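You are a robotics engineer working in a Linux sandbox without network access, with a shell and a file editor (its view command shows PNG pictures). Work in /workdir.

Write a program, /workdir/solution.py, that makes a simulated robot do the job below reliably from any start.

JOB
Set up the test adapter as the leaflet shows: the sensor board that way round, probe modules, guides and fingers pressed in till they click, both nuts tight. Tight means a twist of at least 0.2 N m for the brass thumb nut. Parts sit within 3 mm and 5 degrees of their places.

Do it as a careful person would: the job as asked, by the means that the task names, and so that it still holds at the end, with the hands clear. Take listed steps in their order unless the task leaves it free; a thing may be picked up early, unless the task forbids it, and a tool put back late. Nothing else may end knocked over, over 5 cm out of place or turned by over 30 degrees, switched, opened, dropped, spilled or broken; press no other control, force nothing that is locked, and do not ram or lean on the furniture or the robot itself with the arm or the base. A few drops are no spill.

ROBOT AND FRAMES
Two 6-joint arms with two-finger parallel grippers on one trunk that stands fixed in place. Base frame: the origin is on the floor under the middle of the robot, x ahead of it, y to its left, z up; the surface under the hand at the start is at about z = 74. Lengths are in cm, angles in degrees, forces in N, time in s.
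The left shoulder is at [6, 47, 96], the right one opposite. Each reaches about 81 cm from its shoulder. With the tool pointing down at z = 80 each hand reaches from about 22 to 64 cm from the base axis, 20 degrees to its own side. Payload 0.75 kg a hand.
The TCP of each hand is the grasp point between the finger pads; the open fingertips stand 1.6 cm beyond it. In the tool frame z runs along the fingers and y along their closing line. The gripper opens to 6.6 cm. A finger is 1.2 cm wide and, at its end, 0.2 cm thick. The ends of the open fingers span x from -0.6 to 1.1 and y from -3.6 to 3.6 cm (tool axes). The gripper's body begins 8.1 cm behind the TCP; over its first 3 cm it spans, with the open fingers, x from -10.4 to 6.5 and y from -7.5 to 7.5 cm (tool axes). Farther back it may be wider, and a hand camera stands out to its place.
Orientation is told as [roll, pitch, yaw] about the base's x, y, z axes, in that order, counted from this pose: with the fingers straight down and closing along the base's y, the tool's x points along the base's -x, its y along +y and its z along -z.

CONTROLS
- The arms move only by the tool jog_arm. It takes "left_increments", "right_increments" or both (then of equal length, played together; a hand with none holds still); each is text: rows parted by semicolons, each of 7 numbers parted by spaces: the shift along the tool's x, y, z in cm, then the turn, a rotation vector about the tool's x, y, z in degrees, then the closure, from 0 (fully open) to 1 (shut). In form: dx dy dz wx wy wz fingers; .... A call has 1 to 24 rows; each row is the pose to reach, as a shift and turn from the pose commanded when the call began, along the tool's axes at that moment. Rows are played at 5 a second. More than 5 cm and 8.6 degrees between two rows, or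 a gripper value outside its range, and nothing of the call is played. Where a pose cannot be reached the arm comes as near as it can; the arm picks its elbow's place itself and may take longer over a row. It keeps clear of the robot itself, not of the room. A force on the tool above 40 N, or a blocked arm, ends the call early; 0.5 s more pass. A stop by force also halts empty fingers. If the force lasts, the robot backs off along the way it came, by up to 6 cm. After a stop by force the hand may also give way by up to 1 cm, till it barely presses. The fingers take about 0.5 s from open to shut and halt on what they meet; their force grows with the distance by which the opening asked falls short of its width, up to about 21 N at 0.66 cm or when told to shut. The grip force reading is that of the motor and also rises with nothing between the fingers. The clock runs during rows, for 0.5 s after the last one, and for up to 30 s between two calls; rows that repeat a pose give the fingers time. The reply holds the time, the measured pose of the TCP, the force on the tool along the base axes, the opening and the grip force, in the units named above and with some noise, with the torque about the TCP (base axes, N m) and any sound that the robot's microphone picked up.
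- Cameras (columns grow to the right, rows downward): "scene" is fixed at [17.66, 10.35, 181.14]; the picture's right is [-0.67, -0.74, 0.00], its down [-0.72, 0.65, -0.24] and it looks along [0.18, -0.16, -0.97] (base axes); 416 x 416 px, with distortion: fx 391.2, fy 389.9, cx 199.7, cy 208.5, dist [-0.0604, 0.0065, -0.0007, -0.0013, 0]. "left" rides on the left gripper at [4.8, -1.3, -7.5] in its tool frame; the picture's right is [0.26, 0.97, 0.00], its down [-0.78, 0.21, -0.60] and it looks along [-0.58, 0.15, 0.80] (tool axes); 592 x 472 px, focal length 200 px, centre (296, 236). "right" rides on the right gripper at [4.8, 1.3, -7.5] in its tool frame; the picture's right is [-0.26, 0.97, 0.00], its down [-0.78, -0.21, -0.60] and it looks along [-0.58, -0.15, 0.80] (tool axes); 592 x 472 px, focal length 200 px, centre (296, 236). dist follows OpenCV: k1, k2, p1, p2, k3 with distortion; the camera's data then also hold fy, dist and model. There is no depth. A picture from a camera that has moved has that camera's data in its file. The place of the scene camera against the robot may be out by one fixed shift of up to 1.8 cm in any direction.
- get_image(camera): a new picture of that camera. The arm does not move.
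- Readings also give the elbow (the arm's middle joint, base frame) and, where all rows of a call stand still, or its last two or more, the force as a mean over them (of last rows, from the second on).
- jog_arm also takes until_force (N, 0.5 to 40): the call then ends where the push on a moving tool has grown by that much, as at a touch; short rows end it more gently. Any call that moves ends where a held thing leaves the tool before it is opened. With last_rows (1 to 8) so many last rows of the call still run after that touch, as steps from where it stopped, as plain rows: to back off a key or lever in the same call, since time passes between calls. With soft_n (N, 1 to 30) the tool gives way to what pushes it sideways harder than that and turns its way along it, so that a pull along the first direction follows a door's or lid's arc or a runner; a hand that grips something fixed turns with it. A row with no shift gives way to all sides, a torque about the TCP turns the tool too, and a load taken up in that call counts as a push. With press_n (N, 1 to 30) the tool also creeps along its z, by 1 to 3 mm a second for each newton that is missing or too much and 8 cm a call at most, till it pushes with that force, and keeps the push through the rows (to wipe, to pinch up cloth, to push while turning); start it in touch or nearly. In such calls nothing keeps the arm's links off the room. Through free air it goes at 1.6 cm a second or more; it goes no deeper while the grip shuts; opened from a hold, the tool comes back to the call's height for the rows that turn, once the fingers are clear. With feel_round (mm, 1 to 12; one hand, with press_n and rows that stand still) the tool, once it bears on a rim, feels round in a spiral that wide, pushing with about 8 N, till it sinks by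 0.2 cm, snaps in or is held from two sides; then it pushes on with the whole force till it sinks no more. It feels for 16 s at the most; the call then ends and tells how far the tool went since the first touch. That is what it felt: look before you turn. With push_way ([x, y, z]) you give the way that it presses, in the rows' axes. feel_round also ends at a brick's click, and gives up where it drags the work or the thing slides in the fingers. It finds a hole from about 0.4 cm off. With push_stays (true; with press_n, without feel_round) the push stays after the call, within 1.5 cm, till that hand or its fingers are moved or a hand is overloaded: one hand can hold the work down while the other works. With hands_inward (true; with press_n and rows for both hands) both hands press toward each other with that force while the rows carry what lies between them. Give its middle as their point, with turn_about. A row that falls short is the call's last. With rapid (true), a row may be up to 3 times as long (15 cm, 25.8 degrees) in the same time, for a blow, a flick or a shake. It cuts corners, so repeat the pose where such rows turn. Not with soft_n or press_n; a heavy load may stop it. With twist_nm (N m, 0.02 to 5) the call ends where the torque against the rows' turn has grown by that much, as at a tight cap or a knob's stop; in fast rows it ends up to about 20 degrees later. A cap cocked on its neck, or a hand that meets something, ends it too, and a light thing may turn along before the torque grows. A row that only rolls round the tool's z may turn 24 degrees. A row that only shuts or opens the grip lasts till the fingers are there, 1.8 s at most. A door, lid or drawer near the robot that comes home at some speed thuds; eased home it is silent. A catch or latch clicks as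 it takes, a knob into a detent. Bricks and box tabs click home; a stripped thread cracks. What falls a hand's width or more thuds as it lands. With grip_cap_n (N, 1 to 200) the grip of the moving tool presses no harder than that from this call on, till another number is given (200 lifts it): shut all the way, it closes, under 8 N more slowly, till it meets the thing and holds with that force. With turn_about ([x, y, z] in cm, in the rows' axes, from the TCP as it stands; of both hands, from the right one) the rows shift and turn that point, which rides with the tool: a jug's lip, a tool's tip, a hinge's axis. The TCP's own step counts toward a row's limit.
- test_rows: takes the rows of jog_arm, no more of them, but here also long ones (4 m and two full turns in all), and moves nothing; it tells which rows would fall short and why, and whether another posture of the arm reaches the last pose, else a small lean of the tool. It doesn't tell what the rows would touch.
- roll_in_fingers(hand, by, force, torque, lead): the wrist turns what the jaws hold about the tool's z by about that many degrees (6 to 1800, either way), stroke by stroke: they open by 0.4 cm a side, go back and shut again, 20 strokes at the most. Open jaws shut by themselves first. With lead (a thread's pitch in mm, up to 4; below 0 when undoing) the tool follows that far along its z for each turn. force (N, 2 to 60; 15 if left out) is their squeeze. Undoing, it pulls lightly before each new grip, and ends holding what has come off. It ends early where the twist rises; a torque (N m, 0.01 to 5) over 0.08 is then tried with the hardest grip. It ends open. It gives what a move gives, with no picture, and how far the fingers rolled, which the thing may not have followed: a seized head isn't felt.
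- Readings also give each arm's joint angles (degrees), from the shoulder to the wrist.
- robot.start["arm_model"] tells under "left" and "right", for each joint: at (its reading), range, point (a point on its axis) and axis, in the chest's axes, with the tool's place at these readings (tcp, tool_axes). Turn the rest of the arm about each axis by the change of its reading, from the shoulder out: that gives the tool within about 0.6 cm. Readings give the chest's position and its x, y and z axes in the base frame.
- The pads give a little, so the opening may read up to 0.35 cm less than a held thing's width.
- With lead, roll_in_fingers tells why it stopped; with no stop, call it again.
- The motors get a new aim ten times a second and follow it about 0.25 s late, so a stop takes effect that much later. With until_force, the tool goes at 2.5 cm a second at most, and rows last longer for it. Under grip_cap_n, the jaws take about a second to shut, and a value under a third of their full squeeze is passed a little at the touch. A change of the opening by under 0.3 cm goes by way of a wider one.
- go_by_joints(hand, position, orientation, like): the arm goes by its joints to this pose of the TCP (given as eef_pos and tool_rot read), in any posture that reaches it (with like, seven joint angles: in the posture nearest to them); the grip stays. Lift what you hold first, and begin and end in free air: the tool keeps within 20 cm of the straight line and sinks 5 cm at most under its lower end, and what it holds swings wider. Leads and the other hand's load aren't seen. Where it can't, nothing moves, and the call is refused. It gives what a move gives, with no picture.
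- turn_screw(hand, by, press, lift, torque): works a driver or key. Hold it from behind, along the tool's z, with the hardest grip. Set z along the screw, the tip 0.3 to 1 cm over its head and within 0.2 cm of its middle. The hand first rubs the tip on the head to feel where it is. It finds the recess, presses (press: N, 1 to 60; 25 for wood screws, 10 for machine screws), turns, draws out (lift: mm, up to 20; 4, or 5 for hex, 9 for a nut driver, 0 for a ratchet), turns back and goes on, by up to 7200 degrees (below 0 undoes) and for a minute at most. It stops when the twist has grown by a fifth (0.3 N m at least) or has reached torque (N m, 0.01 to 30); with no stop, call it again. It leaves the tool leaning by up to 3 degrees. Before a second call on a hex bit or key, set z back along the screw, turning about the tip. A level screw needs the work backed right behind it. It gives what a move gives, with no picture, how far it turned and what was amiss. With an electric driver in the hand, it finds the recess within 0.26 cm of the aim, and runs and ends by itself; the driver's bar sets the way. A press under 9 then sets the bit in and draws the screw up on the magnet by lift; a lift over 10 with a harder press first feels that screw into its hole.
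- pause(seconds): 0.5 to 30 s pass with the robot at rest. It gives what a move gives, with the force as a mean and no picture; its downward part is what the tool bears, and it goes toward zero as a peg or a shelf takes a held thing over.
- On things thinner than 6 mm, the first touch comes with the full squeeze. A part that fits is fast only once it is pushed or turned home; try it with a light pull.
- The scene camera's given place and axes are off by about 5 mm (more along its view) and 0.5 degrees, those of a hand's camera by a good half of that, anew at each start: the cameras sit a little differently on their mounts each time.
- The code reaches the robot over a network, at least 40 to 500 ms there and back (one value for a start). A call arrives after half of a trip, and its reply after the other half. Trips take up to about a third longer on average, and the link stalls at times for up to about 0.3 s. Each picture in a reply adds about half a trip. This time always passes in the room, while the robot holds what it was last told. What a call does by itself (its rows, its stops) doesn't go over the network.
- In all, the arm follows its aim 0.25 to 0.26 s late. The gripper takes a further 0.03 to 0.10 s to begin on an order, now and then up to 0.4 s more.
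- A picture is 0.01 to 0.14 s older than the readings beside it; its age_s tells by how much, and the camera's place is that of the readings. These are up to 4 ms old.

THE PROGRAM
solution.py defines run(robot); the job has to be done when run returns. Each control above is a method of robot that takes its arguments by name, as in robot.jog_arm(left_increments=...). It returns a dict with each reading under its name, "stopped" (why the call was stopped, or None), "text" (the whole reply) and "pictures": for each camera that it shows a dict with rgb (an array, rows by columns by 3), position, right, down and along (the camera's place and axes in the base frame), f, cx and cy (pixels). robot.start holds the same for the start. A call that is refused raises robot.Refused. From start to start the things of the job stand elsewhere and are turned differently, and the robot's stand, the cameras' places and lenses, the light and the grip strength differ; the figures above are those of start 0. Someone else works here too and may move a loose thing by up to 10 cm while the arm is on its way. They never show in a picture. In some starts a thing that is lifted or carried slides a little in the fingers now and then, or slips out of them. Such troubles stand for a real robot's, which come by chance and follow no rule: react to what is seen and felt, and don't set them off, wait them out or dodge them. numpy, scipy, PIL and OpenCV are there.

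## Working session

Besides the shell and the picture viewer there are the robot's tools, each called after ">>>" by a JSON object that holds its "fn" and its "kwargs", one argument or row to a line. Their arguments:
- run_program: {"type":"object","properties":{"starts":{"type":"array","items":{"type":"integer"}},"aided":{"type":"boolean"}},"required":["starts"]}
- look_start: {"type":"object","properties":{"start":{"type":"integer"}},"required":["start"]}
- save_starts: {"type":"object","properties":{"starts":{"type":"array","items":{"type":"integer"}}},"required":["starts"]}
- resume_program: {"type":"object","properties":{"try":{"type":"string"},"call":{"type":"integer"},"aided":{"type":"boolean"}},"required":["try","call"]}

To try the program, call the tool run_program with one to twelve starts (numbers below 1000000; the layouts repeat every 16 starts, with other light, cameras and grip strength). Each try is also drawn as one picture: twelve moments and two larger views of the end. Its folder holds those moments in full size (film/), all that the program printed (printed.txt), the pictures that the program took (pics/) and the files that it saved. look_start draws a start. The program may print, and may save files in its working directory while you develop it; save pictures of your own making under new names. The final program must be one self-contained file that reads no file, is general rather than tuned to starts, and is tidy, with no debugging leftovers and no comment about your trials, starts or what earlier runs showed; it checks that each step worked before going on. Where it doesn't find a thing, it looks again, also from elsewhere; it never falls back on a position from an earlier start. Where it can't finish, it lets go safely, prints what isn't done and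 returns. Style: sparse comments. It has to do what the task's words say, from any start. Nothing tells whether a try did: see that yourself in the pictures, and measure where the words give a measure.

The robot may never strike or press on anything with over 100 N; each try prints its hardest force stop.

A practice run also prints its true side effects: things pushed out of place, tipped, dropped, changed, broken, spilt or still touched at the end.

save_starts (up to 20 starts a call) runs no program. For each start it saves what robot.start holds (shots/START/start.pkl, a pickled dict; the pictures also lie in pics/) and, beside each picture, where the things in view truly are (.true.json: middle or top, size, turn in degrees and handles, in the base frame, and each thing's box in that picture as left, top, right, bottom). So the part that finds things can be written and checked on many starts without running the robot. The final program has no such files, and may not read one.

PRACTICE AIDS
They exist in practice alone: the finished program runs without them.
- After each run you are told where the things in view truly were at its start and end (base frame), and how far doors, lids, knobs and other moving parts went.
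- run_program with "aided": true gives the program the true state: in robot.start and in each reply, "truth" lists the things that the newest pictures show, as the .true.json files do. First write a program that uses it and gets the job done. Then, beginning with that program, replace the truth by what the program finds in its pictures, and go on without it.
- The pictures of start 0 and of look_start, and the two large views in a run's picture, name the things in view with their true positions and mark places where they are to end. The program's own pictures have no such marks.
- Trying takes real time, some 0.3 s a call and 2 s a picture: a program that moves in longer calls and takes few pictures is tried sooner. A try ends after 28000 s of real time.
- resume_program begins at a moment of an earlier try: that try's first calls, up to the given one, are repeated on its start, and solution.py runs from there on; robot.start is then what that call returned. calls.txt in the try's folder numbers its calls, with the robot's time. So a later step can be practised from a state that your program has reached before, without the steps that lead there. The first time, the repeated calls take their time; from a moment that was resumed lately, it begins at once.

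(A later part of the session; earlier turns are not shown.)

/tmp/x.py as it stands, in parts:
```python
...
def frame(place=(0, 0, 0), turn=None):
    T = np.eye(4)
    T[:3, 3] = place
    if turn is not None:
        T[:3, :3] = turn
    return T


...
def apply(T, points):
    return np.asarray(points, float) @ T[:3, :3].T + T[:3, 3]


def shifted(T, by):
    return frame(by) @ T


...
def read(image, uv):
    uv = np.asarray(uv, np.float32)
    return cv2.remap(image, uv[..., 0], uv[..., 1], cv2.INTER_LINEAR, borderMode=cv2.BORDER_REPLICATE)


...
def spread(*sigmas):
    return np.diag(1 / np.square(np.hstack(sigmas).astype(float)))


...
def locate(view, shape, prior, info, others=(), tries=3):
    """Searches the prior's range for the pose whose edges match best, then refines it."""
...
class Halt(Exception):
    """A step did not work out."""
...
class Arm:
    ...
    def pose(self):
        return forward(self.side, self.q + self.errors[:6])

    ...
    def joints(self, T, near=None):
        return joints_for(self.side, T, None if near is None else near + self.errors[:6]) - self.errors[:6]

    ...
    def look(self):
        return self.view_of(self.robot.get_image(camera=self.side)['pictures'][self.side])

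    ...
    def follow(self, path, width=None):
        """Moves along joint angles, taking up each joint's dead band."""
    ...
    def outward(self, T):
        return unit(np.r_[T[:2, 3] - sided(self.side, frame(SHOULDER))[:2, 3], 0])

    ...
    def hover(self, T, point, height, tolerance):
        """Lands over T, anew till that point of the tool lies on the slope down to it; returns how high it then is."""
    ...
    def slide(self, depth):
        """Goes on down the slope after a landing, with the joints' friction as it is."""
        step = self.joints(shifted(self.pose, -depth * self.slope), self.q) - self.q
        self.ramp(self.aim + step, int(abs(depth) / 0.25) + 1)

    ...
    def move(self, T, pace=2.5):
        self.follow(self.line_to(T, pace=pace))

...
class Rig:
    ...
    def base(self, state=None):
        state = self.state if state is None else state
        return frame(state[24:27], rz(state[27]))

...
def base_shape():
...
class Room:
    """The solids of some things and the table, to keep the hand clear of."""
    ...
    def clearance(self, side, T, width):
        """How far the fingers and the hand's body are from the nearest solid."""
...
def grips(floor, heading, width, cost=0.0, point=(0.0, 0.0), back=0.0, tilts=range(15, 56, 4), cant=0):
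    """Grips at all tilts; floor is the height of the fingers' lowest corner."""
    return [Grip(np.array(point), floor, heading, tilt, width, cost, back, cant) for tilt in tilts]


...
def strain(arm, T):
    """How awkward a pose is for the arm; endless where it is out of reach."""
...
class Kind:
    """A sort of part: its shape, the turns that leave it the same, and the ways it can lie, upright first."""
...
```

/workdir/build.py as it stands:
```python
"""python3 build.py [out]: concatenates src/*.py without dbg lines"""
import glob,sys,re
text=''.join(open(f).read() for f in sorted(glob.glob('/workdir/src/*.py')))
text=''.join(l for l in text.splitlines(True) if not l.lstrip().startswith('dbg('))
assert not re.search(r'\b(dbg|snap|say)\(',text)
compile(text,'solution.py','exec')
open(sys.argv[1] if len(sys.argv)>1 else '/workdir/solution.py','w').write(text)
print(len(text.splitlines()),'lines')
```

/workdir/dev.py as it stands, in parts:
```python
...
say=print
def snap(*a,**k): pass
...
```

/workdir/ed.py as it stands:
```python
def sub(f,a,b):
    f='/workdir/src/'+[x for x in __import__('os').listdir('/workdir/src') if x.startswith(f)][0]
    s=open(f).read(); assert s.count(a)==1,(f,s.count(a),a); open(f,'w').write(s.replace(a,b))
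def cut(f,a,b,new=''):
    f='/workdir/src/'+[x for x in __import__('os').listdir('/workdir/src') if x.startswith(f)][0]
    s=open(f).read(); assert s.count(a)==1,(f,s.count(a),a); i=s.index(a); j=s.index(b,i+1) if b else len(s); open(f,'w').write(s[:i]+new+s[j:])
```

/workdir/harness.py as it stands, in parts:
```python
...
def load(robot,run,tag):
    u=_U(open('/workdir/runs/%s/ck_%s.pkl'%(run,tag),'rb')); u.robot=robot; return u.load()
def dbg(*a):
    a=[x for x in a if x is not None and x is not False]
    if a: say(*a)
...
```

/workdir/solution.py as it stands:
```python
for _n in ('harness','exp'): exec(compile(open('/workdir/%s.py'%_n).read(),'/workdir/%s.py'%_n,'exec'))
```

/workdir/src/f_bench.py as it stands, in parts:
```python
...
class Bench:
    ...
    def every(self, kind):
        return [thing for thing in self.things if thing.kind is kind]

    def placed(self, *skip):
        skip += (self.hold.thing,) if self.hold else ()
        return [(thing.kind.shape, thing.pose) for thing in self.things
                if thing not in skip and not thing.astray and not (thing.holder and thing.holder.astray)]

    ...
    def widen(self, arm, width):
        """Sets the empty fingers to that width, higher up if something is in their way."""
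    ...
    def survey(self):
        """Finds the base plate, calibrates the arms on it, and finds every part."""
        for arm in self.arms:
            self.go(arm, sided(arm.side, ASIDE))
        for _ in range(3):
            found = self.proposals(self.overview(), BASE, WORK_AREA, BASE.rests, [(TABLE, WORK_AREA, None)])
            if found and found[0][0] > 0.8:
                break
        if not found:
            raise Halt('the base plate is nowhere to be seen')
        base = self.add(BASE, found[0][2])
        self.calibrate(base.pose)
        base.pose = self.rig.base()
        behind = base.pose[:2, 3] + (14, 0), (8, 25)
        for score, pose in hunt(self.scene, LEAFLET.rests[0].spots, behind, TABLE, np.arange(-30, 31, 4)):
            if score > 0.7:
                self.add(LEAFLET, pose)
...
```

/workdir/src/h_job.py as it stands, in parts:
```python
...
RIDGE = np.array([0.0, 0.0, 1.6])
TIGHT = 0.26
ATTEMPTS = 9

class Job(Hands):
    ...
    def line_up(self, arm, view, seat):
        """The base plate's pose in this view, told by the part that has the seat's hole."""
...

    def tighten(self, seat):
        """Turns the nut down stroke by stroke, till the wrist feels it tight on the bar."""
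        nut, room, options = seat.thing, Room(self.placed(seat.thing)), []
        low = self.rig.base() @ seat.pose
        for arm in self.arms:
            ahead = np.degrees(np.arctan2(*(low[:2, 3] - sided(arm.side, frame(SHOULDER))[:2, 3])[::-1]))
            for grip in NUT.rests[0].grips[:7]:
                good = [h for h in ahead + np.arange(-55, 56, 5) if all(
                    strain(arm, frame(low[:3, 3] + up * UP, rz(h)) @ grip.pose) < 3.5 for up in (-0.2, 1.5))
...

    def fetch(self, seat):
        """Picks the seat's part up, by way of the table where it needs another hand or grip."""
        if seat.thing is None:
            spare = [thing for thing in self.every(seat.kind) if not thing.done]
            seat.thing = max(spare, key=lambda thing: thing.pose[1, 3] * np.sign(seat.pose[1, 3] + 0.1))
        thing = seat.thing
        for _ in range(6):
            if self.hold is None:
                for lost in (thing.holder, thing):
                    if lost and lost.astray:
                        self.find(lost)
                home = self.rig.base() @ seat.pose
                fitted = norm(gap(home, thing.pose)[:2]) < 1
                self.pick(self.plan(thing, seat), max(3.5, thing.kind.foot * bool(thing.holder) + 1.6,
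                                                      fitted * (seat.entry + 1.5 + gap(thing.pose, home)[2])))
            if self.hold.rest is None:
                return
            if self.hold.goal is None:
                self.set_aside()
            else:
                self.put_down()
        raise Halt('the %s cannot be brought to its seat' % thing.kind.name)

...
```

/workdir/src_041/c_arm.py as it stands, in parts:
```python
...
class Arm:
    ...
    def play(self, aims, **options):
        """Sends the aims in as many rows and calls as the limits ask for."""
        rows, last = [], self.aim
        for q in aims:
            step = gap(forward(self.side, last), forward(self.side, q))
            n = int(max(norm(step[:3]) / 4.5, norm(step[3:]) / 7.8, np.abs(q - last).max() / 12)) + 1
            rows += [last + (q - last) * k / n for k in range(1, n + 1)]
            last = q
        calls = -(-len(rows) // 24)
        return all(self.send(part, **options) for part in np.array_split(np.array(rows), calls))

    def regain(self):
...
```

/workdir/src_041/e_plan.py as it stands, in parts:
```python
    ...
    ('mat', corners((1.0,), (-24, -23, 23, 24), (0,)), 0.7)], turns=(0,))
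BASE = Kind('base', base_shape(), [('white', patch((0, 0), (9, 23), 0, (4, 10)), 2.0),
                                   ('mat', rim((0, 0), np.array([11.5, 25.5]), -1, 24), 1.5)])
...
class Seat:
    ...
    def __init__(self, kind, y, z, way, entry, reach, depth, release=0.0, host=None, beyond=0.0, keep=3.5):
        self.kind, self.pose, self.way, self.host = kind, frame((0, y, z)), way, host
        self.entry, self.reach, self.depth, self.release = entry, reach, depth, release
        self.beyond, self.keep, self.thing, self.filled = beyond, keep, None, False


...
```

```bash
cd /workdir && cat src/b_vision.py; cat ed.py; cat sm.sh sec.sh dev.py replay.py
```

```text
# ------------------------------------------------------- edge-based vision

class Shape:
    """A part as the camera sees it: edges to match and solids that hide them."""

    def __init__(self):
        self.lines, self.rings, self.rods, self.boxes, self.drums = [], [], [], [], []

    def line(self, a, b, weight=1.0):
        self.lines.append(np.r_[a, b, weight])
        return self

    def rect(self, centre, size, z, weight=1.0):
        corners = [(centre[0] + i * size[0] / 2, centre[1] + j * size[1] / 2, z)
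                   for i, j in ((-1, -1), (1, -1), (1, 1), (-1, 1))]
        for k in range(4):
            self.line(corners[k], corners[k - 1], weight)
        return self

    def solid(self, centre, size, z0, z1):
        self.boxes.append(np.array([[centre[0] - size[0] / 2, centre[1] - size[1] / 2, z0],
                                    [centre[0] + size[0] / 2, centre[1] + size[1] / 2, z1]]))
        return self

    def box(self, centre, size, z0, z1, top=1.0, sides=1.0, foot=1.0):
        if top:
            self.rect(centre, size, z1, top)
        if foot:
            self.rect(centre, size, z0, foot)
        for i in (-1, 1) if sides else ():
            for j in (-1, 1):
                x, y = centre[0] + i * size[0] / 2, centre[1] + j * size[1] / 2
                self.line((x, y, z0), (x, y, z1), sides)
        return self.solid(centre, size, z0, z1)

    def ring(self, centre, radius, z, weight=1.0):
        self.rings.append(np.r_[centre, z, radius, weight])
        return self

    def drum(self, centre, radius, z0, z1, top=1.0, sides=1.0, foot=1.0, flare=0.0):
        if top:
            self.ring(centre, radius + flare, z1, top)
        if foot:
            self.ring(centre, radius, z0, foot)
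        if sides:
            self.rods.append(np.r_[centre, z0, z1, radius, flare, sides])
        self.drums.append(np.r_[centre, z0, z1, radius])
        return self

    def add(self, other, at=(0, 0, 0), weight=1.0):
        x, y, z = at
        if weight:
            self.lines += [(v + [x, y, z, x, y, z, 0]) * [1, 1, 1, 1, 1, 1, weight] for v in other.lines]
            self.rings += [(v + [x, y, z, 0, 0]) * [1, 1, 1, 1, weight] for v in other.rings]
            self.rods += [(v + [x, y, z, z, 0, 0, 0]) * [1, 1, 1, 1, 1, 1, weight] for v in other.rods]
        self.boxes += [v + [x, y, z] for v in other.boxes]
        self.drums += [v + [x, y, z, z, 0] for v in other.drums]
        return self

    def samples(self, eye, pitch):
        """Edge points, tangents and weights, about pitch radians apart as seen from the eye."""
        lines = list(self.lines)
        for x, y, z0, z1, r, flare, w in self.rods:
            d, level = eye[:2] - (x, y), r + flare * (eye[2] - z0) / (z1 - z0)
            if norm(d) > abs(level) * 1.05:
                for s in (-1, 1):
                    a = np.arctan2(d[1], d[0]) + s * np.arccos(level / norm(d))
                    out = np.array([np.cos(a), np.sin(a)])
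                    lines.append(np.r_[(x, y) + r * out, z0, (x, y) + (r + flare) * out, z1, w])
        out = []
        if lines:
            L = np.array(lines)
            a, d = L[:, :3], L[:, 3:6] - L[:, :3]
            sight = a + d / 2 - eye
            span = np.linalg.norm(np.cross(d, sight), axis=1) / (sight ** 2).sum(1)
            count = np.clip((span / pitch).astype(int), 0, 60)
            k = np.repeat(np.arange(len(L)), count)
            t = (np.arange(len(k)) - np.repeat(np.cumsum(count) - count, count) + 0.75) / (count[k] + 0.5)
            out.append(np.c_[a[k] + d[k] * t[:, None], d[k] / np.linalg.norm(d[k], axis=1)[:, None], L[k, 6]])
        for x, y, z, r, w in self.rings:
            n = int(np.clip(2 * np.pi * r / norm(eye - (x, y, z)) / pitch, 8, 80))
            c, s = np.cos(np.arange(n) * 2 * np.pi / n), np.sin(np.arange(n) * 2 * np.pi / n)
            out.append(np.c_[x + r * c, y + r * s, np.full(n, z), -s, c, np.zeros(n), np.full(n, w)])
        out = np.vstack(out)
        return out[:, :3], out[:, 3:6], out[:, 6]

    def hides(self, eye, points, grow):
        """Which points lie behind the solids, grown by that much."""
        ray = points - eye
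        ray = np.where(np.abs(ray) < 1e-9, 1e-9, ray)
        hidden = np.zeros(len(points), bool)
        if self.boxes:
            B = np.array(self.boxes)
            t0 = (B[:, None, 0] - grow - eye) / ray
            t1 = (B[:, None, 1] + grow - eye) / ray
            enter, leave = np.minimum(t0, t1).max(2), np.maximum(t0, t1).min(2)
            hidden |= ((enter < leave) & (enter < 1) & (leave > 0)).any(0)
        for x, y, z0, z1, r in self.drums:
            o = eye[:2] - (x, y)
            a, b = (ray[:, :2] ** 2).sum(1), ray[:, :2] @ o
            root = np.sqrt(np.maximum(b * b - a * (o @ o - (r + grow) ** 2), 0))
            t0, t1 = (z0 - grow - eye[2]) / ray[:, 2], (z1 + grow - eye[2]) / ray[:, 2]
            enter = np.maximum((-b - root) / a, np.minimum(t0, t1))
            leave = np.minimum((-b + root) / a, np.maximum(t0, t1))
            hidden |= (enter < leave) & (enter < 1) & (leave > 0)
        return hidden


class View:
    """One picture; pose is the camera's frame (right, down, along)."""

    def __init__(self, picture):
        self.rgb = np.ascontiguousarray(picture['rgb'][:, :, :3])
        self.image = cv2.GaussianBlur(self.rgb.astype(np.float32), (0, 0), 0.6)
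        self.light = cv2.GaussianBlur((self.rgb.astype(np.float32) / 255) ** 2.2, (0, 0), 0.6)
        self.focal = np.array([picture['f'], picture.get('fy', picture['f'])], float)
        self.centre = np.array([picture['cx'], picture['cy']], float) - 0.5
        self.dist = picture.get('dist')
        u, _, vt = np.linalg.svd(np.array([picture['right'], picture['down'], picture['along']], float).T)
        self.pose = frame(picture['position'], u @ vt)
        self.free = np.zeros(self.rgb.shape[:2], np.uint8)
        self.free[3:-3, 3:-3] = 1

    def pixels(self, local):
        xy = local[..., :2] / np.maximum(local[..., 2:], 0.3)
        if self.dist is not None:
            k1, k2, p1, p2, k3 = self.dist
            x, y = np.clip(xy[..., 0], -1.2, 1.2), np.clip(xy[..., 1], -1.2, 1.2)
            r2 = x * x + y * y
            k = 1 + r2 * (k1 + r2 * (k2 + r2 * k3))
            xy = np.stack([x * k + 2 * p1 * x * y + p2 * (r2 + 2 * x * x),
                           y * k + p1 * (r2 + 2 * y * y) + 2 * p2 * x * y], -1)
        return xy * self.focal + self.centre

    def project(self, points):
        return self.pixels(apply(inv(self.pose), points))

    def sees(self, uv):
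        h, w = self.free.shape
        uv = np.rint(uv).astype(int)
        return self.free[np.clip(uv[..., 1], 0, h - 1), np.clip(uv[..., 0], 0, w - 1)] > 0


def read(image, uv):
    uv = np.asarray(uv, np.float32)
    return cv2.remap(image, uv[..., 0], uv[..., 1], cv2.INTER_LINEAR, borderMode=cv2.BORDER_REPLICATE)


class Fit:
    """A fitted pose, its information matrix, and how well the picture bears it out."""

    def __init__(self, pose, info, share, count):
        self.pose, self.info, self.share, self.count = pose, info, share, count


def visible_edges(view, shape, T, others=(), pitch=4.0):
    eye = apply(inv(T), view.pose[:3, 3])
    points, tangents, weights = shape.samples(eye, pitch / view.focal[0])
    local = apply(inv(view.pose) @ T, points)
    keep = (local[:, 2] > 1.5) & view.sees(view.pixels(local))
    points, tangents, weights = points[keep], tangents[keep], weights[keep]
    keep = ~shape.hides(eye, points, -0.025)
    for other, place in others:
        keep &= ~other.hides(apply(inv(place), view.pose[:3, 3]), apply(inv(place) @ T, points), 0.08)
    return points[keep], tangents[keep], weights[keep]


def edge_normals(view, C, points, tangents):
    uv = view.pixels(apply(C, points))
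    along = view.pixels(apply(C, points + 0.02 * tangents)) - uv
    along /= np.maximum(np.linalg.norm(along, axis=1), 1e-9)[:, None]
    return uv, along[:, ::-1] * [1, -1]


def edge_offsets(view, uv, normals, reach):
    """Distance to the likeliest image edge along each normal, and its strength.

    The lens blurs light, not pixel values, so an edge lies where the light changes fastest.
    """
    steps = np.arange(-reach - 2, reach + 2.01, 0.5)
    spots = uv[:, None] + steps[None, :, None] * normals[:, None]
    side = (normals[:, ::-1] * [1, -1])[:, None] * 1.3
    light = sum(read(view.light, spots + k * side) for k in (-1, 0, 1)) / 3
    g = np.sqrt(((light[:, 4:] - light[:, :-4]) ** 2).mean(2)) * view.sees(spots[:, 2:-2])
    level = ((light[:, 5:-1] + light[:, 1:-5]).mean(2) / 2 + 1e-4) ** (1 / 2.2)
    size = g[:, 1:-1] * 58 / (level + 0.02) ** 1.2 / (0.35 + 1.7 * level)
    peak = (g[:, 1:-1] >= g[:, :-2]) & (g[:, 1:-1] > g[:, 2:]) & (g[:, :-2] > 0) & (g[:, 2:] > 0)
    merit = peak * size / (size + 8) * np.exp(-0.5 * (steps[3:-3] / (0.7 * reach)) ** 2)
    k, n = merit.argmax(1), np.arange(len(g))
    a, b, c = g[n, k], g[n, k + 1], g[n, k + 2]
    offset = steps[k + 3] + 0.25 * np.clip((a - c) / np.minimum(a - 2 * b + c, -1e-9), -1, 1)
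    return offset, np.where(merit.max(1) > 0, np.clip((size[n, k] - 1.2) / 4, 0, 1), 0)


def edge_jacobian(view, C, points, normals):
    """Change of the edge offsets per cm and degree along the shape's own axes."""
    local = apply(C, points)
    n = normals * view.focal
    g = np.c_[n, -(n * local[:, :2]).sum(1) / local[:, 2]] / local[:, 2:] @ C[:3, :3]
    return np.c_[g, np.radians(np.cross(points, g))]


def refine(view, shape, T, prior, info, others=(), reaches=(6, 4, 3, 2, 2)):
    """Pulls the shape onto the picture's edges; prior and info say what was known."""
    share, count, total = 0.0, 0, info
    for reach in reaches:
        points, tangents, weights = visible_edges(view, shape, T, others)
        if len(points) < 6:
            return Fit(T, info, 0.0, 0)
        C = inv(view.pose) @ T
        uv, normals = edge_normals(view, C, points, tangents)
        offset, strength = edge_offsets(view, uv, normals, reach)
        J = edge_jacobian(view, C, points, normals)
        back, step = between(T, prior), np.zeros(6)
        for scale in (reach, reach / 2, max(reach / 4, 0.6), max(reach / 4, 0.6)):
            w = 0.7 * weights * strength / (1 + ((offset - J @ step) / scale) ** 2) ** 2
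            total = J.T @ (J * w[:, None]) + info
            step = np.linalg.solve(total, J.T @ (w * offset) + info @ back)
        T = nudge(T, step)
        hit = weights * strength * np.exp(-0.5 * ((offset - J @ step) / 0.8) ** 2)
        share, count = float(hit.sum() / weights.sum()), float(hit.sum())
    return Fit(T, total, share, count)


def spread(*sigmas):
    return np.diag(1 / np.square(np.hstack(sigmas).astype(float)))


def carried(info, D):
    """Information about a frame, told along the axes of the frame D within it."""
    R, p = D[:3, :3], D[:3, 3]
    A = np.zeros((6, 6))
    A[:3, :3] = A[3:, 3:] = R
    A[:3, 3:] = np.radians(np.cross(p, R.T).T)
    return A.T @ info @ A


def edge_field(view):
    """Per direction, how well an edge of that direction is borne out near each pixel."""
    if not hasattr(view, 'field'):
        dx, dy = (cv2.Sobel(view.image, cv2.CV_32F, i, 1 - i, scale=1 / 8) for i in (1, 0))
        xx, xy, yy = (dx * dx).mean(2), (dx * dy).mean(2), (dy * dy).mean(2)
        size = np.sqrt(xx + yy) / (0.35 + view.image.mean(2) / 150)
        angle = 0.5 * np.arctan2(2 * xy, xx - yy)
        strength = np.clip((size - 1.2) / 5, 0, 1)
        view.field = np.array([
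            cv2.GaussianBlur(cv2.dilate((strength * np.cos(angle - k * np.pi / 12) ** 12).astype(np.float32),
                                        np.ones((3, 3), np.uint8)), (0, 0), 1.2) for k in range(12)])
        view.field[:, view.free == 0] = 0.3
    return view.field


def locate(view, shape, prior, info, others=(), tries=3):
    """Searches the prior's range for the pose whose edges match best, then refines it."""
    points, tangents, weights = visible_edges(view, shape, prior, others, pitch=6.0)
    if len(points) < 6:
        return Fit(prior, info, 0.0, 0)
    field, rng = edge_field(view), np.random.default_rng(1)
    pick = rng.permutation(len(points))[:160]
    points, tangents, weights = points[pick], tangents[pick], weights[pick]
    C = inv(view.pose) @ prior
    normals = edge_normals(view, C, points, tangents)[1]
    bins = np.rint(np.arctan2(normals[:, 1], normals[:, 0]) * 12 / np.pi).astype(int) % 12
    root = np.linalg.cholesky(np.linalg.inv(info))

    def merit(z):
        steps = z @ root.T
        turns = Rotation.from_rotvec(steps[:, 3:], degrees=True).as_matrix()
        uv = np.rint(view.pixels(apply(C, points @ turns.transpose(0, 2, 1) + steps[:, None, :3]))).astype(int)
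        found = field[bins, np.clip(uv[..., 1], 0, field.shape[1] - 1), np.clip(uv[..., 0], 0, field.shape[2] - 1)]
        return found @ weights / weights.sum() - 0.004 * (z ** 2).sum(1)

    z = np.vstack([np.zeros(6), rng.normal(size=(1500, 6))])
    z = z[np.argsort(-merit(z))[:24]]
    for width in (0.4, 0.3, 0.2, 0.12, 0.07):
        trial = z[:, None] + width * rng.normal(size=(len(z), 40, 6))
        trial[:, 0] = z
        scores = merit(trial.reshape(-1, 6)).reshape(len(z), -1)
        z = trial[np.arange(len(z)), scores.argmax(1)][np.argsort(-scores.max(1))]
    starts = [prior]
    for candidate in z:
        T = nudge(prior, root @ candidate)
        gaps = [np.abs(view.project(apply(T, points)) - view.project(apply(S, points))).mean() for S in starts]
        if min(gaps) > 1.5 and len(starts) <= tries:
            starts.append(T)
    fits = [refine(view, shape, T, prior, info, others, (5, 3, 2, 2)) for T in starts]
    return max(fits, key=lambda f: f.share * min(1.0, f.count / max(g.count for g in fits) + 0.2 if f.count else 0)
               - 0.003 * between(prior, f.pose) @ info @ between(prior, f.pose))
def sub(f,a,b):
    f='/workdir/src/'+[x for x in __import__('os').listdir('/workdir/src') if x.startswith(f)][0]
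    s=open(f).read(); assert s.count(a)==1,(f,s.count(a),a); open(f,'w').write(s.replace(a,b))
def cut(f,a,b,new=''):
    f='/workdir/src/'+[x for x in __import__('os').listdir('/workdir/src') if x.startswith(f)][0]
    s=open(f).read(); assert s.count(a)==1,(f,s.count(a),a); i=s.index(a); j=s.index(b,i+1) if b else len(s); open(f,'w').write(s[:i]+new+s[j:])
#!/bin/bash
# sm.sh RUN : one line per seat, with halts
for d in runs/$1*; do echo "#### $d"; python3 - $d/out.txt <<'P'
import sys,re
cur=None;out=[]
for l in open(sys.argv[1]):
    l=re.sub(r'\s+',' ',l)
    if l.startswith('====='):
        m=re.match(r'===== (.*) \[.*attempt (\d+) call (\d+)',l); n=''.join(w[:3] for w in m.group(1).split()[:2])
        out.append('| %s@%s%s'%(n,m.group(3),'' if m.group(2)=='0' else '(retry)'))
    elif l.startswith('land'): out.append('.')
    elif l.startswith('level'): out.append('l')
    elif l.startswith('press'): out.append('P')
    elif 'staged' in l: out.append('S')
    elif l.startswith('salvage'): out.append('SALV')
    elif l.startswith('HALT'): out.append('<'+l[5:].strip()+'>')
    elif '<<' in l:
        for w in ('pop','thud','40 N','out of reach','crack','blocked'):
            if w in l: out.append('!'+w)
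    elif l.startswith(('STOPPED','END','REFUSED')): out.append(l)
print(' '.join(out).replace(' .','.'))
P
done
#!/bin/bash
# sec.sh run from_regex [nlines] : filtered log from first match
tr -s ' ' < /workdir/runs/$1/out.txt | grep -v "^ base\|^cpu\|^ open\|^ host" | awk -v p="$2" '$0~p{f=1} f' | head -${3:-60} | cut -c1-${4:-150}
exec(open('/workdir/harness.py').read())
import replay
say=print
def snap(*a,**k): pass
def draw(view,items,s=2,box=None,gam=1,others=()):
    im=view.rgb[:,:,::-1]
    if gam!=1: im=(255*(im/255.)**gam).astype(np.uint8)
    x0,y0,w,h=box or (0,0,im.shape[1],im.shape[0])
    im=cv2.resize(im[y0:y0+h,x0:x0+w],None,fx=s,fy=s,interpolation=cv2.INTER_CUBIC)
    for k,(shape,T) in enumerate(items):
        p,t,w=visible_edges(view,shape,T,others,pitch=3)
        for u in (view.project(apply(T,p))+0.5-[x0,y0])*s-0.5:
            cv2.circle(im,(int(round(u[0]*16)),int(round(u[1]*16))),10,[(0,0,255),(255,0,255),(0,255,255),(255,255,0)][k%4],-1,cv2.LINE_AA,4)
    return im
import pickle,os,sys
def readlog(run):
    f=open('/workdir/runs/%s/log.pkl'%run,'rb'); L=[]
    while True:
        try: L.append(pickle.load(f))
        except (EOFError,pickle.UnpicklingError): return L
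class Done(BaseException): pass
class Fake:
    class Refused(Exception): pass
    def __init__(s,run): s.L=readlog(run); s.start=s.L[0][2]; s.k=0
    def __getattr__(s,name):
        def call(**kw):
            s.k+=1
            if s.k>=len(s.L): raise Done()
            n,k,r=s.L[s.k]; assert n==name,(s.k,n,name)
            if 'refused' in r: raise s.Refused(r['refused'])
            return r
        return call
```

```bash
cd /workdir && cp -r src src_043 && cat > e9.py <<'E'
from ed import *
sub('e_plan', "BASE = Kind('base', base_shape(), [('white', patch", "BASE = Kind('base', base_shape(), [('grey', patch")
sub('f_bench', "            if found and found[0][0] > 0.8:\n                break\n        if not found:", "            if found and found[0][0] > 0.9:\n                break\n        if not found:")
sub('c_arm', """            last = q
        calls = -(-len(rows) // 24)
""", """            last = q
        rows += 3 * [last] * bool(last[2] < 36)  # a nearly straight arm takes longer to settle
        calls = -(-len(rows) // 24)
""")
sub('e_plan', "        self.beyond, self.keep, self.thing, self.filled = beyond, keep, None, False\n",
 "        self.beyond, self.keep, self.thing, self.filled, self.twists = beyond, keep, None, False, []\n")
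cut('h_job', "    def tighten(self, seat):", "    def fetch(self, seat):", '''    def wrench(self, nut, low):
        """The arm and grip that turn a nut best, and the headings from and to which they can."""
        room = Room(self.placed(nut))
        for limit, least in ((1.0, 45), (3.5, 20)):
            options = []
            for arm in self.arms:
                ahead = np.degrees(np.arctan2(*arm.outward(frame(low))[1::-1]))
                for grip in NUT.rests[0].grips[:7]:
                    good = [h for h in ahead + np.arange(-55, 56, 5)
                            if all(strain(arm, frame(low + up * UP, rz(h)) @ grip.pose) < limit for up in (-0.2, 1.2))
                            and min(room.clearance(arm.side, frame(low, rz(h)) @ grip.pose, 3.6)) > 0.2]
                    if good and least <= round(np.ptp(good)) < 5 * len(good):
                        options.append((np.ptp(good) - 2.5 * grip.tilt, arm, grip, good[-1], good[0]))
            if options:
                return max(options, key=lambda option: option[0])[1:]
        raise Halt('no hand can turn the nut')

    def tighten(self, seat):
        """Turns the nut down stroke by stroke, till the wrist twice feels it tight on the bar."""
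        nut, low = seat.thing, apply(self.rig.base(), seat.pose[:3, 3])
        arm, grip, first, last = self.wrench(nut, low)
        place, heights, felt = nut.pose[:3, 3].copy(), [], []
        dbg('tighten', arm.side, grip.tilt, first, last)

        def tool(heading, up=0.0):
            return frame(place + up * UP, rz(heading)) @ grip.pose

        def arc(start, end, sink):
            path = [arm.q]
            for heading in np.linspace(start, end, int(abs(end - start) / 7.2) + 2)[1:]:
                path.append(arm.joints(tool(heading, -sink), path[-1]))
            return path[1:]

        self.widen(arm, 3.7)
        self.go(arm, tool(first, 2.5))
        for stroke in range(int(4500 / (first - last))):
            stalled = len(heights) > 6 and heights[-6] - place[2] < 0.08
            if stroke % 3 == 0 or place[2] - low[2] < 0.5:
                view = arm.look()
                low = apply(self.line_up(arm, view, seat), seat.pose[:3, 3])
                fit = locate(view, NUT.shape, frame(np.r_[low[:2], place[2]]), spread(0.06, 0.06, 0.15, 0.7, 0.7, 0.01))
                if fit.share > 0.45 and abs(fit.pose[2, 3] - place[2]) < 0.3:
                    place, nut.pose = np.r_[(low[:2] + fit.pose[:2, 3]) / 2, max(fit.pose[2, 3], low[2])], fit.pose
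                dbg('stroke', stroke, 'h %.2f %.2f share %.2f' % (place[2] - low[2], fit.pose[2, 3] - low[2], fit.share), stroke % 9 or snap('nut', view, [(NUT.shape, fit.pose)]))
            if stroke == 0:
                arm.slide(arm.hover(tool(first), PAD, 1.5, 0.15))
            heights.append(place[2])
            if len(heights) > 15 and heights[-15] - place[2] < 0.05:
                break
            near, twist = place[2] - low[2] < (0.5 if stalled else 0.27), 0.0
            steps = np.linspace(first, last, int((first - last) / 14) + 2 if near else 2)
            for start, end in zip(steps, steps[1:]):
                arm.follow(arc(start, end, 0.12), 0.0 if start == first else None)
                felt.append(arm.reply[arm.side + '_moment'] @ arm.pose[:3, 2] / arm.pose[2, 2])
                twist = max(twist, near * (felt[-1] - min(np.median(felt), 0)))
                dbg(near and say('    tw %.2f %.2f' % (felt[-1], twist), arm.width, arm.reply[arm.side + '_ft_force']))
                if twist > TIGHT + 0.06:
                    break
            seat.twists.append(twist)
            if np.sum(np.array(seat.twists[-3:]) > TIGHT) > 1:
                arm.follow([arm.q], 3.7)
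                return arm.move(shifted(arm.pose, 2 * UP - 2 * arm.pose[:3, 2]), 1.5)
            place[2] -= PITCH * (first - last) / 360 * (not near)
            arm.follow(arc(end, first, 0.0), 3.7)
        raise Halt('the nut does not get tight')

''')
sub('h_job', "TIGHT = 0.26\n", "PITCH, TIGHT = 0.125, 0.26\n")
E
python3 e9.py && printf 'ATTEMPTS=5\ndef run(robot): drive(robot)\n' > exp.py && cat > t48.py <<'E'
exec(open('dev.py').read())
for run in ('043_start16','043_start22','043_start23','043_start29','043_start19','043_start21'):
    try: job,seats=load(None,run,'s14')
    except Exception as e: print(run,e); continue
    for s in seats[15:17]:
        low=apply(job.rig.base(),s.pose[:3,3]); nut=job.every(NUT)[0]
        arm,grip,a,b=job.wrench(nut,low); 
        print(run,low,arm.side,grip.tilt,'%.0f %.0f'%(a,b),[round(arm.joints(frame(low+u*UP,rz(h))@grip.pose)[2],1) for u in (0,1.2) for h in (a,(a+b)/2,b)])
E
python3 t48.py; grep -h "^stroke\|tw " runs/043_start19/out.txt | tr -s ' ' | head -60 | cut -c1-100
```

```text
043_start16 [ 59.18 -13.34  82.8 ] right 19 82 -18 [np.float64(32.6), np.float64(50.5), np.float64(32.6), np.float64(30.8), np.float64(49.5), np.float64(30.8)]
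043_start16 [59.04  5.66 82.8 ] left 31 -3 -73 [np.float64(35.7), np.float64(51.0), np.float64(35.7), np.float64(34.5), np.float64(50.2), np.float64(34.5)]
043_start22 [ 58.47 -13.43  82.79] right 19 88 -22 [np.float64(34.0), np.float64(53.7), np.float64(34.0), np.float64(32.3), np.float64(52.8), np.float64(32.3)]
043_start22 [58.42  5.57 82.79] left 31 2 -78 [np.float64(33.4), np.float64(53.0), np.float64(33.4), np.float64(32.1), np.float64(52.2), np.float64(32.1)]
043_start23 [ 57.79 -13.37  82.79] right 15 83 -17 [np.float64(35.5), np.float64(49.0), np.float64(35.5), np.float64(33.8), np.float64(47.9), np.float64(33.8)]
043_start23 [57.69  5.63 82.79] left 31 6 -84 [np.float64(32.6), np.float64(56.2), np.float64(32.6), np.float64(31.1), np.float64(55.4), np.float64(31.1)]
043_start29 [ 58.26 -13.52  82.79] right 19 88 -22 [np.float64(35.6), np.float64(54.5), np.float64(35.6), np.float64(34.1), np.float64(53.6), np.float64(34.1)]
043_start29 [58.27  5.48 82.79] left 31 2 -78 [np.float64(34.0), np.float64(53.2), np.float64(34.0), np.float64(32.6), np.float64(52.5), np.float64(32.6)]
043_start19 [ 58.51 -13.75  82.8 ] right 19 87 -23 [np.float64(35.5), np.float64(54.7), np.float64(35.5), np.float64(33.9), np.float64(53.8), np.float64(33.9)]
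043_start19 [58.63  5.25 82.8 ] left 31 -3 -73 [np.float64(35.9), np.float64(50.9), np.float64(35.9), np.float64(34.6), np.float64(50.1), np.float64(34.6)]
043_start21 [ 58.54 -13.54  82.79] right 19 87 -23 [np.float64(34.1), np.float64(53.9), np.float64(34.1), np.float64(32.5), np.float64(52.9), np.float64(32.5)]
043_start21 [58.49  5.46 82.79] left 31 2 -78 [np.float64(32.3), np.float64(52.4), np.float64(32.3), np.float64(30.8), np.float64(51.6), np.float64(30.8)]
stroke 0 h 0.82 share 0.80 #107
stroke 3 h 0.68 share 0.82 3
stroke 6 h 0.62 share 0.73 6
stroke 9 h 0.57 share 0.79 #108
stroke 11 h 0.48 share 0.76 2
 tw [-0.04 -0.04 0.03 -0.02 -0.02 0.01 -0.01 0.04] peak 0.05 2.49
stroke 12 h 0.42 share 0.83 3
stroke 15 h 0.30 share 0.71 6
stroke 16 h 0.27 share 0.73 7
 tw [-0. 0.01 -0.08 0. -0.05 0.02 -0.04 -0.05] peak 0.03 2.29
stroke 18 h 0.22 share 0.70 #109
 tw [ 0.03 0.05 0.01 -0.02 0.02 -0.06 -0.02 0.01] peak 0.05 2.3
stroke 19 h 0.18 share 0.70 1
 tw [ 0.1 0.04 0.14 -0.13 0.28 0.48 0.46 0.25] peak 0.47 2.49
stroke 20 h 0.16 share 0.69 2
 tw [ 0.29 0.07 0.32 0.37 0.13 0.06 0.51 -0.04] peak 0.50 2.4
stroke 0 h 0.88 share 0.84 #116
stroke 3 h 0.80 share 0.88 3
stroke 6 h 0.55 share 0.90 6
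stroke 9 h 0.61 share 0.87 #117
stroke 12 h 0.58 share 0.90 3
stroke 15 h 0.44 share 0.88 6
stroke 18 h 0.39 share 0.82 #118
stroke 21 h 0.26 share 0.82 3
stroke 22 h 0.19 share 0.83 4
 tw [ 0.02 -0.06 -0.08 -0.04 -0.06 -0. ] peak 0.09 2.42
stroke 23 h 0.16 share 0.83 5
 tw [-0.08 -0.11 -0.12 -0.13 -0.1 -0.02] peak 0.06 2.48
stroke 24 h 0.13 share 0.84 6
 tw [-0.03 -0.07 -0.04 -0.12 -0.04 -0.02] peak 0.05 2.49
stroke 25 h 0.12 share 0.83 7
 tw [-0.09 -0.09 -0.13 -0.09 -0.16 -0.09] peak -0.01 2.33
stroke 26 h 0.12 share 0.82 8
 tw [ 0.07 0.23 0.26 0.11 -0.12 0.41] peak 0.48 2.35
stroke 27 h 0.11 share 0.80 #119
 tw [ 0.07 -0.06 0.41 0.18 -0.02 0.27] peak 0.47 2.31
```

```bash
cd /workdir && cat > e10.py <<'E'
from ed import *
sub('h_job', """            if stroke % 3 == 0 or place[2] - low[2] < 0.5:
""", """            near = place[2] - low[2] < (0.5 if stalled else 0.27)
            if stroke % 3 == 0 or near:
""")
cut('h_job', "            near, twist = place[2]", "                arm.follow([arm.q], 3.7)", """            steps, hard = np.linspace(first, last, int((first - last) / 14) + 2 if near else 2), 0
            for start, end in zip(steps, steps[1:]):
                arm.follow(arc(start, end, 0.12), 0.0 if start == first else None)
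                twists.append(arm.reply[arm.side + '_moment'] @ arm.pose[:3, 2] / arm.pose[2, 2])
                hard += near and twists[-1] - min(np.median(twists), 0) > TIGHT
                dbg(near and say('    tw %.2f %d' % (twists[-1], hard), arm.width, arm.reply[arm.side + '_ft_force']))
                if hard > 1:
                    break
            seat.strokes.append(hard)
            if sum(seat.strokes[-3:]) > 2:
""")
sub('h_job', "place, heights, felt = ", "place, heights, twists = ")
sub('e_plan', "self.filled, self.twists =", "self.filled, self.strokes =")
sub('h_job', "till the wrist twice feels it tight on the bar.", "till the wrist has felt it tight on the bar in two of them.")
E
python3 e10.py && python3 build.py && sed -n '/def tighten/,/def fetch/p' solution.py
```

```text
2113 lines
    def tighten(self, seat):
        """Turns the nut down stroke by stroke, till the wrist has felt it tight on the bar in two of them."""
        nut, low = seat.thing, apply(self.rig.base(), seat.pose[:3, 3])
        arm, grip, first, last = self.wrench(nut, low)
        place, heights, twists = nut.pose[:3, 3].copy(), [], []

        def tool(heading, up=0.0):
            return frame(place + up * UP, rz(heading)) @ grip.pose

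        def arc(start, end, sink):
            path = [arm.q]
            for heading in np.linspace(start, end, int(abs(end - start) / 7.2) + 2)[1:]:
                path.append(arm.joints(tool(heading, -sink), path[-1]))
            return path[1:]

        self.widen(arm, 3.7)
        self.go(arm, tool(first, 2.5))
        for stroke in range(int(4500 / (first - last))):
            stalled = len(heights) > 6 and heights[-6] - place[2] < 0.08
            near = place[2] - low[2] < (0.5 if stalled else 0.27)
            if stroke % 3 == 0 or near:
                view = arm.look()
                low = apply(self.line_up(arm, view, seat), seat.pose[:3, 3])
                fit = locate(view, NUT.shape, frame(np.r_[low[:2], place[2]]), spread(0.06, 0.06, 0.15, 0.7, 0.7, 0.01))
                if fit.share > 0.45 and abs(fit.pose[2, 3] - place[2]) < 0.3:
                    place, nut.pose = np.r_[(low[:2] + fit.pose[:2, 3]) / 2, max(fit.pose[2, 3], low[2])], fit.pose
            if stroke == 0:
                arm.slide(arm.hover(tool(first), PAD, 1.5, 0.15))
            heights.append(place[2])
            if len(heights) > 15 and heights[-15] - place[2] < 0.05:
                break
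            steps, hard = np.linspace(first, last, int((first - last) / 14) + 2 if near else 2), 0
            for start, end in zip(steps, steps[1:]):
                arm.follow(arc(start, end, 0.12), 0.0 if start == first else None)
                twists.append(arm.reply[arm.side + '_moment'] @ arm.pose[:3, 2] / arm.pose[2, 2])
                hard += near and twists[-1] - min(np.median(twists), 0) > TIGHT
                if hard > 1:
                    break
            seat.strokes.append(hard)
            if sum(seat.strokes[-3:]) > 2:
                arm.follow([arm.q], 3.7)
                return arm.move(shifted(arm.pose, 2 * UP - 2 * arm.pose[:3, 2]), 1.5)
            place[2] -= PITCH * (first - last) / 360 * (not near)
            arm.follow(arc(end, first, 0.0), 3.7)
        raise Halt('the nut does not get tight')

    def fetch(self, seat):
```

>>> {"fn": "run_program", "kwargs": {
  "starts": [17,36,25,47]
}}

```text
start 17: the program ran to its end; ended at 2246 s after 1146 calls; force stops 8, the hardest at 43 N; side effects: ta finger2 is still touched; picture: runs/046_start17/film.png
truly, at the start (base frame, cm): white board carrier middle [42.4, 26.4, 75.8], turned -72.0 degrees; green sensor board middle [50.8, 29.2, 76.0], turned -72.0 degrees; brown bridge bar middle [58.3, 31.7, 75.7], turned -72.0 degrees; short black sleeve middle [43.1, -0.3, 74.9], turned -94.0 degrees; tall silver sleeve middle [44.1, 4.3, 75.5], turned -103.0 degrees; short black sleeve middle [49.7, -2.2, 74.9], turned -84.0 degrees; tall silver sleeve middle [43.5, -12.8, 75.5], turned -51.0 degrees; red probe module middle [48.3, -26.5, 76.1], turned -124.0 degrees; blue probe module middle [42.9, -34.4, 76.1], turned -124.0 degrees; yellow probe module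 middle [53.1, -29.7, 76.1], turned -124.0 degrees; yellow probe module middle [50.4, -33.7, 76.1], turned -124.0 degrees; red probe module middle [45.6, -30.4, 76.1], turned -124.0 degrees; blue probe module middle [40.2, -38.4, 76.1], turned -124.0 degrees; black board guide middle [47.7, -37.7, 75.7], turned -124.0 degrees; brass thumb nut middle [64.0, -37.1, 74.7], turned -87.0 degrees; black board guide middle [44.9, -41.6, 75.7], turned -124.0 degrees
truly, at the end (base frame, cm): white board carrier middle [58.5, -4.2, 78.6], turned 90.0 degrees; green sensor board middle [58.5, -4.2, 79.6], turned -90.0 degrees; brown bridge bar middle [58.5, -4.3, 82.3], turned 90.0 degrees; tall silver sleeve middle [58.5, 5.3, 80.3], turned -106.0 degrees; black board guide middle [58.5, 2.7, 79.3], turned -90.0 degrees; brass thumb nut middle [58.5, 5.3, 83.5], turned -144.0 degrees; brass thumb nut middle [58.5, -13.7, 83.5], turned -108.0 degrees; white pressure finger middle [58.5, -0.1, 81.6], turned -93.0 degrees; white pressure finger middle [66.4, -26.9, 77.1], turned -101.0 degrees; orange pressure finger middle [22.4, -55.0, 98.1], turned -45.0 degrees; deep black tote middle [21.0, -86.9, 95.9], turned -90.0 degrees; parts holder middle [46.2, -34.3, 74.6], turned -124.0 degrees
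blue probe module: the blue probe module does not click
blue probe module: the right arm was stopped on its way
blue probe module: the blue probe module has turned too far in the fingers
blue probe module: the blue probe module is not where it was
orange finger: the orange finger does not click
orange finger: the right arm was stopped on its way
orange finger: the right arm was stopped on its way
orange finger: the right arm was stopped on its way
orange finger: the right arm was stopped on its way
orange finger: the right arm was stopped on its way
orange finger: the orange finger does not click
orange finger: the right arm was stopped on its way
orange finger: the right arm was stopped on its way
Stopped: the orange finger could not be fitted. Not done: orange finger, white finger.
the right arm was stopped on its way
the right arm was stopped on its way

start 36: the program ran to its end; ended at 1776 s after 897 calls; force stops 0; side effects: none; picture: runs/046_start36/film.png
truly, at the start (base frame, cm): white board carrier middle [50.3, 26.3, 75.8], turned -98.0 degrees; green sensor board middle [59.1, 25.2, 76.0], turned -98.0 degrees; brown bridge bar middle [66.9, 24.1, 75.7], turned -98.0 degrees; short black sleeve middle [46.4, 4.3, 74.9], turned -74.0 degrees; tall silver sleeve middle [57.6, 12.0, 75.5], turned -126.0 degrees; short black sleeve middle [50.5, -8.8, 74.9], turned -120.0 degrees; tall silver sleeve middle [43.8, -13.9, 75.5], turned -85.0 degrees; red probe module middle [41.9, -20.2, 76.1], turned -118.0 degrees; blue probe module middle [37.4, -28.6, 76.1], turned -118.0 degrees; yellow probe module middle [47.0, -23.0, 76.1], turned -118.0 degrees; yellow probe module middle [44.7, -27.2, 76.1], turned -118.0 degrees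; red probe module middle [39.6, -24.4, 76.1], turned -118.0 degrees; blue probe module middle [35.1, -32.9, 76.1], turned -118.0 degrees; black board guide middle [42.5, -31.4, 75.7], turned -118.0 degrees; brass thumb nut middle [58.3, -29.0, 74.7], turned -77.0 degrees; black board guide middle [40.2, -35.6, 75.7], turned -118.0 degrees
truly, at the end (base frame, cm): white board carrier middle [58.5, -4.2, 78.6], turned -90.0 degrees; green sensor board middle [58.5, -4.2, 79.6], turned -90.0 degrees; brown bridge bar middle [58.5, -4.2, 82.3], turned -90.0 degrees; tall silver sleeve middle [58.6, 5.3, 80.3], turned -138.0 degrees; black board guide middle [58.5, 2.6, 79.3], turned -90.0 degrees; brass thumb nut middle [58.5, 5.3, 83.5], turned -94.0 degrees; brass thumb nut middle [58.5, -13.7, 83.5], turned -109.0 degrees; white pressure finger middle [58.5, 0.0, 81.6], turned -92.0 degrees; white pressure finger middle [58.5, -8.4, 81.6], turned -76.0 degrees; orange pressure finger middle [58.5, -4.2, 82.3], turned -73.0 degrees; deep black tote middle [21.0, -86.9, 95.9], turned -90.0 degrees; parts holder middle [41.0, -28.1, 74.6], turned -119.0 degrees

start 25: the program ran to its end; ended at 1768 s after 954 calls; force stops 0; side effects: none; picture: runs/046_start25/film.png
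truly, at the start (base frame, cm): white board carrier middle [49.2, 18.5, 75.8], turned -74.0 degrees; green sensor board middle [57.7, 20.8, 76.0], turned -74.0 degrees; brown bridge bar middle [65.3, 22.9, 75.7], turned -74.0 degrees; short black sleeve middle [45.5, -11.3, 74.9], turned -73.0 degrees; tall silver sleeve middle [51.2, 2.8, 75.5], turned -90.0 degrees; short black sleeve middle [46.0, 3.4, 74.9], turned -55.0 degrees; tall silver sleeve middle [56.6, -21.1, 75.5], turned -76.0 degrees; red probe module middle [42.8, -20.1, 76.1], turned -124.0 degrees; blue probe module middle [37.4, -28.0, 76.1], turned -124.0 degrees; yellow probe module middle [47.6, -23.4, 76.1], turned -124.0 degrees; yellow probe module middle [44.9, -27.3, 76.1], turned -124.0 degrees; red probe module middle [40.1, -24.1, 76.1], turned -124.0 degrees; blue probe module middle [34.7, -32.0, 76.1], turned -124.0 degrees; black board guide middle [42.2, -31.3, 75.7], turned -124.0 degrees; brass thumb nut middle [56.7, -30.8, 74.7], turned -78.0 degrees; black board guide middle [39.5, -35.3, 75.7], turned -124.0 degrees
truly, at the end (base frame, cm): white board carrier middle [58.5, -4.2, 78.6], turned -90.0 degrees; green sensor board middle [58.5, -4.3, 79.6], turned -90.0 degrees; brown bridge bar middle [58.5, -4.2, 82.3], turned -90.0 degrees; tall silver sleeve middle [58.5, 5.3, 80.3], turned -113.0 degrees; black board guide middle [58.5, 2.6, 79.3], turned -90.0 degrees; brass thumb nut middle [58.5, 5.3, 83.5], turned -101.0 degrees; black board guide middle [58.5, -11.1, 79.3], turned 90.0 degrees; brass thumb nut middle [58.5, -13.7, 83.5], turned -68.0 degrees; white pressure finger middle [58.5, 0.0, 81.6], turned -90.0 degrees; white pressure finger middle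 [58.5, -8.4, 81.6], turned -78.0 degrees; orange pressure finger middle [58.5, -4.2, 82.3], turned -73.0 degrees; deep black tote middle [21.0, -86.9, 95.9], turned -90.0 degrees; parts holder middle [41.4, -27.9, 74.6], turned -123.0 degrees
guide: the guide does not click
tall sleeve: the tall sleeve is not where it was
bar: the bar needs another grip
bar: the bar is not where it was

start 47: the program ran to its end; ended at 1665 s after 868 calls; force stops 0; side effects: none; picture: runs/046_start47/film.png
truly, at the start (base frame, cm): white board carrier middle [40.6, 30.4, 75.8], turned -127.0 degrees; green sensor board middle [47.6, 25.1, 76.0], turned -127.0 degrees; brown bridge bar middle [54.0, 20.3, 75.7], turned -127.0 degrees; short black sleeve middle [42.7, -1.6, 74.9], turned -112.0 degrees; tall silver sleeve middle [41.9, 4.4, 75.5], turned -59.0 degrees; short black sleeve middle [46.6, -5.8, 74.9], turned -118.0 degrees; tall silver sleeve middle [50.9, -3.2, 75.5], turned -83.0 degrees; red probe module middle [47.2, -19.2, 76.1], turned -122.0 degrees; blue probe module middle [42.2, -27.4, 76.1], turned -122.0 degrees; yellow probe module middle [52.2, -22.3, 76.1], turned -122.0 degrees; yellow probe module middle [49.6, -26.4, 76.1], turned -122.0 degrees; red probe module middle [44.7, -23.3, 76.1], turned -122.0 degrees; blue probe module middle [39.7, -31.5, 76.1], turned -122.0 degrees; black board guide middle [47.1, -30.5, 75.7], turned -122.0 degrees; brass thumb nut middle [67.0, -40.6, 74.7], turned -102.0 degrees; black board guide middle [44.6, -34.5, 75.7], turned -122.0 degrees
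truly, at the end (base frame, cm): white board carrier middle [58.5, -4.1, 78.6], turned -90.0 degrees; green sensor board middle [58.4, -4.1, 79.6], turned -90.0 degrees; brown bridge bar middle [58.5, -4.2, 82.3], turned 90.0 degrees; tall silver sleeve middle [58.5, 5.3, 80.3], turned -61.0 degrees; black board guide middle [58.5, 2.7, 79.3], turned -91.0 degrees; brass thumb nut middle [58.5, 5.3, 83.5], turned -144.0 degrees; brass thumb nut middle [58.5, -13.7, 83.5], turned -65.0 degrees; white pressure finger middle [58.5, 0.0, 81.6], turned -93.0 degrees; white pressure finger middle [58.5, -8.4, 81.6], turned -91.0 degrees; orange pressure finger middle [58.5, -4.3, 82.3], turned -99.0 degrees; deep black tote middle [21.0, -86.9, 95.9], turned -90.0 degrees; parts holder middle [45.9, -27.0, 74.6], turned -122.0 degrees
bar: the left arm was stopped on its way
```

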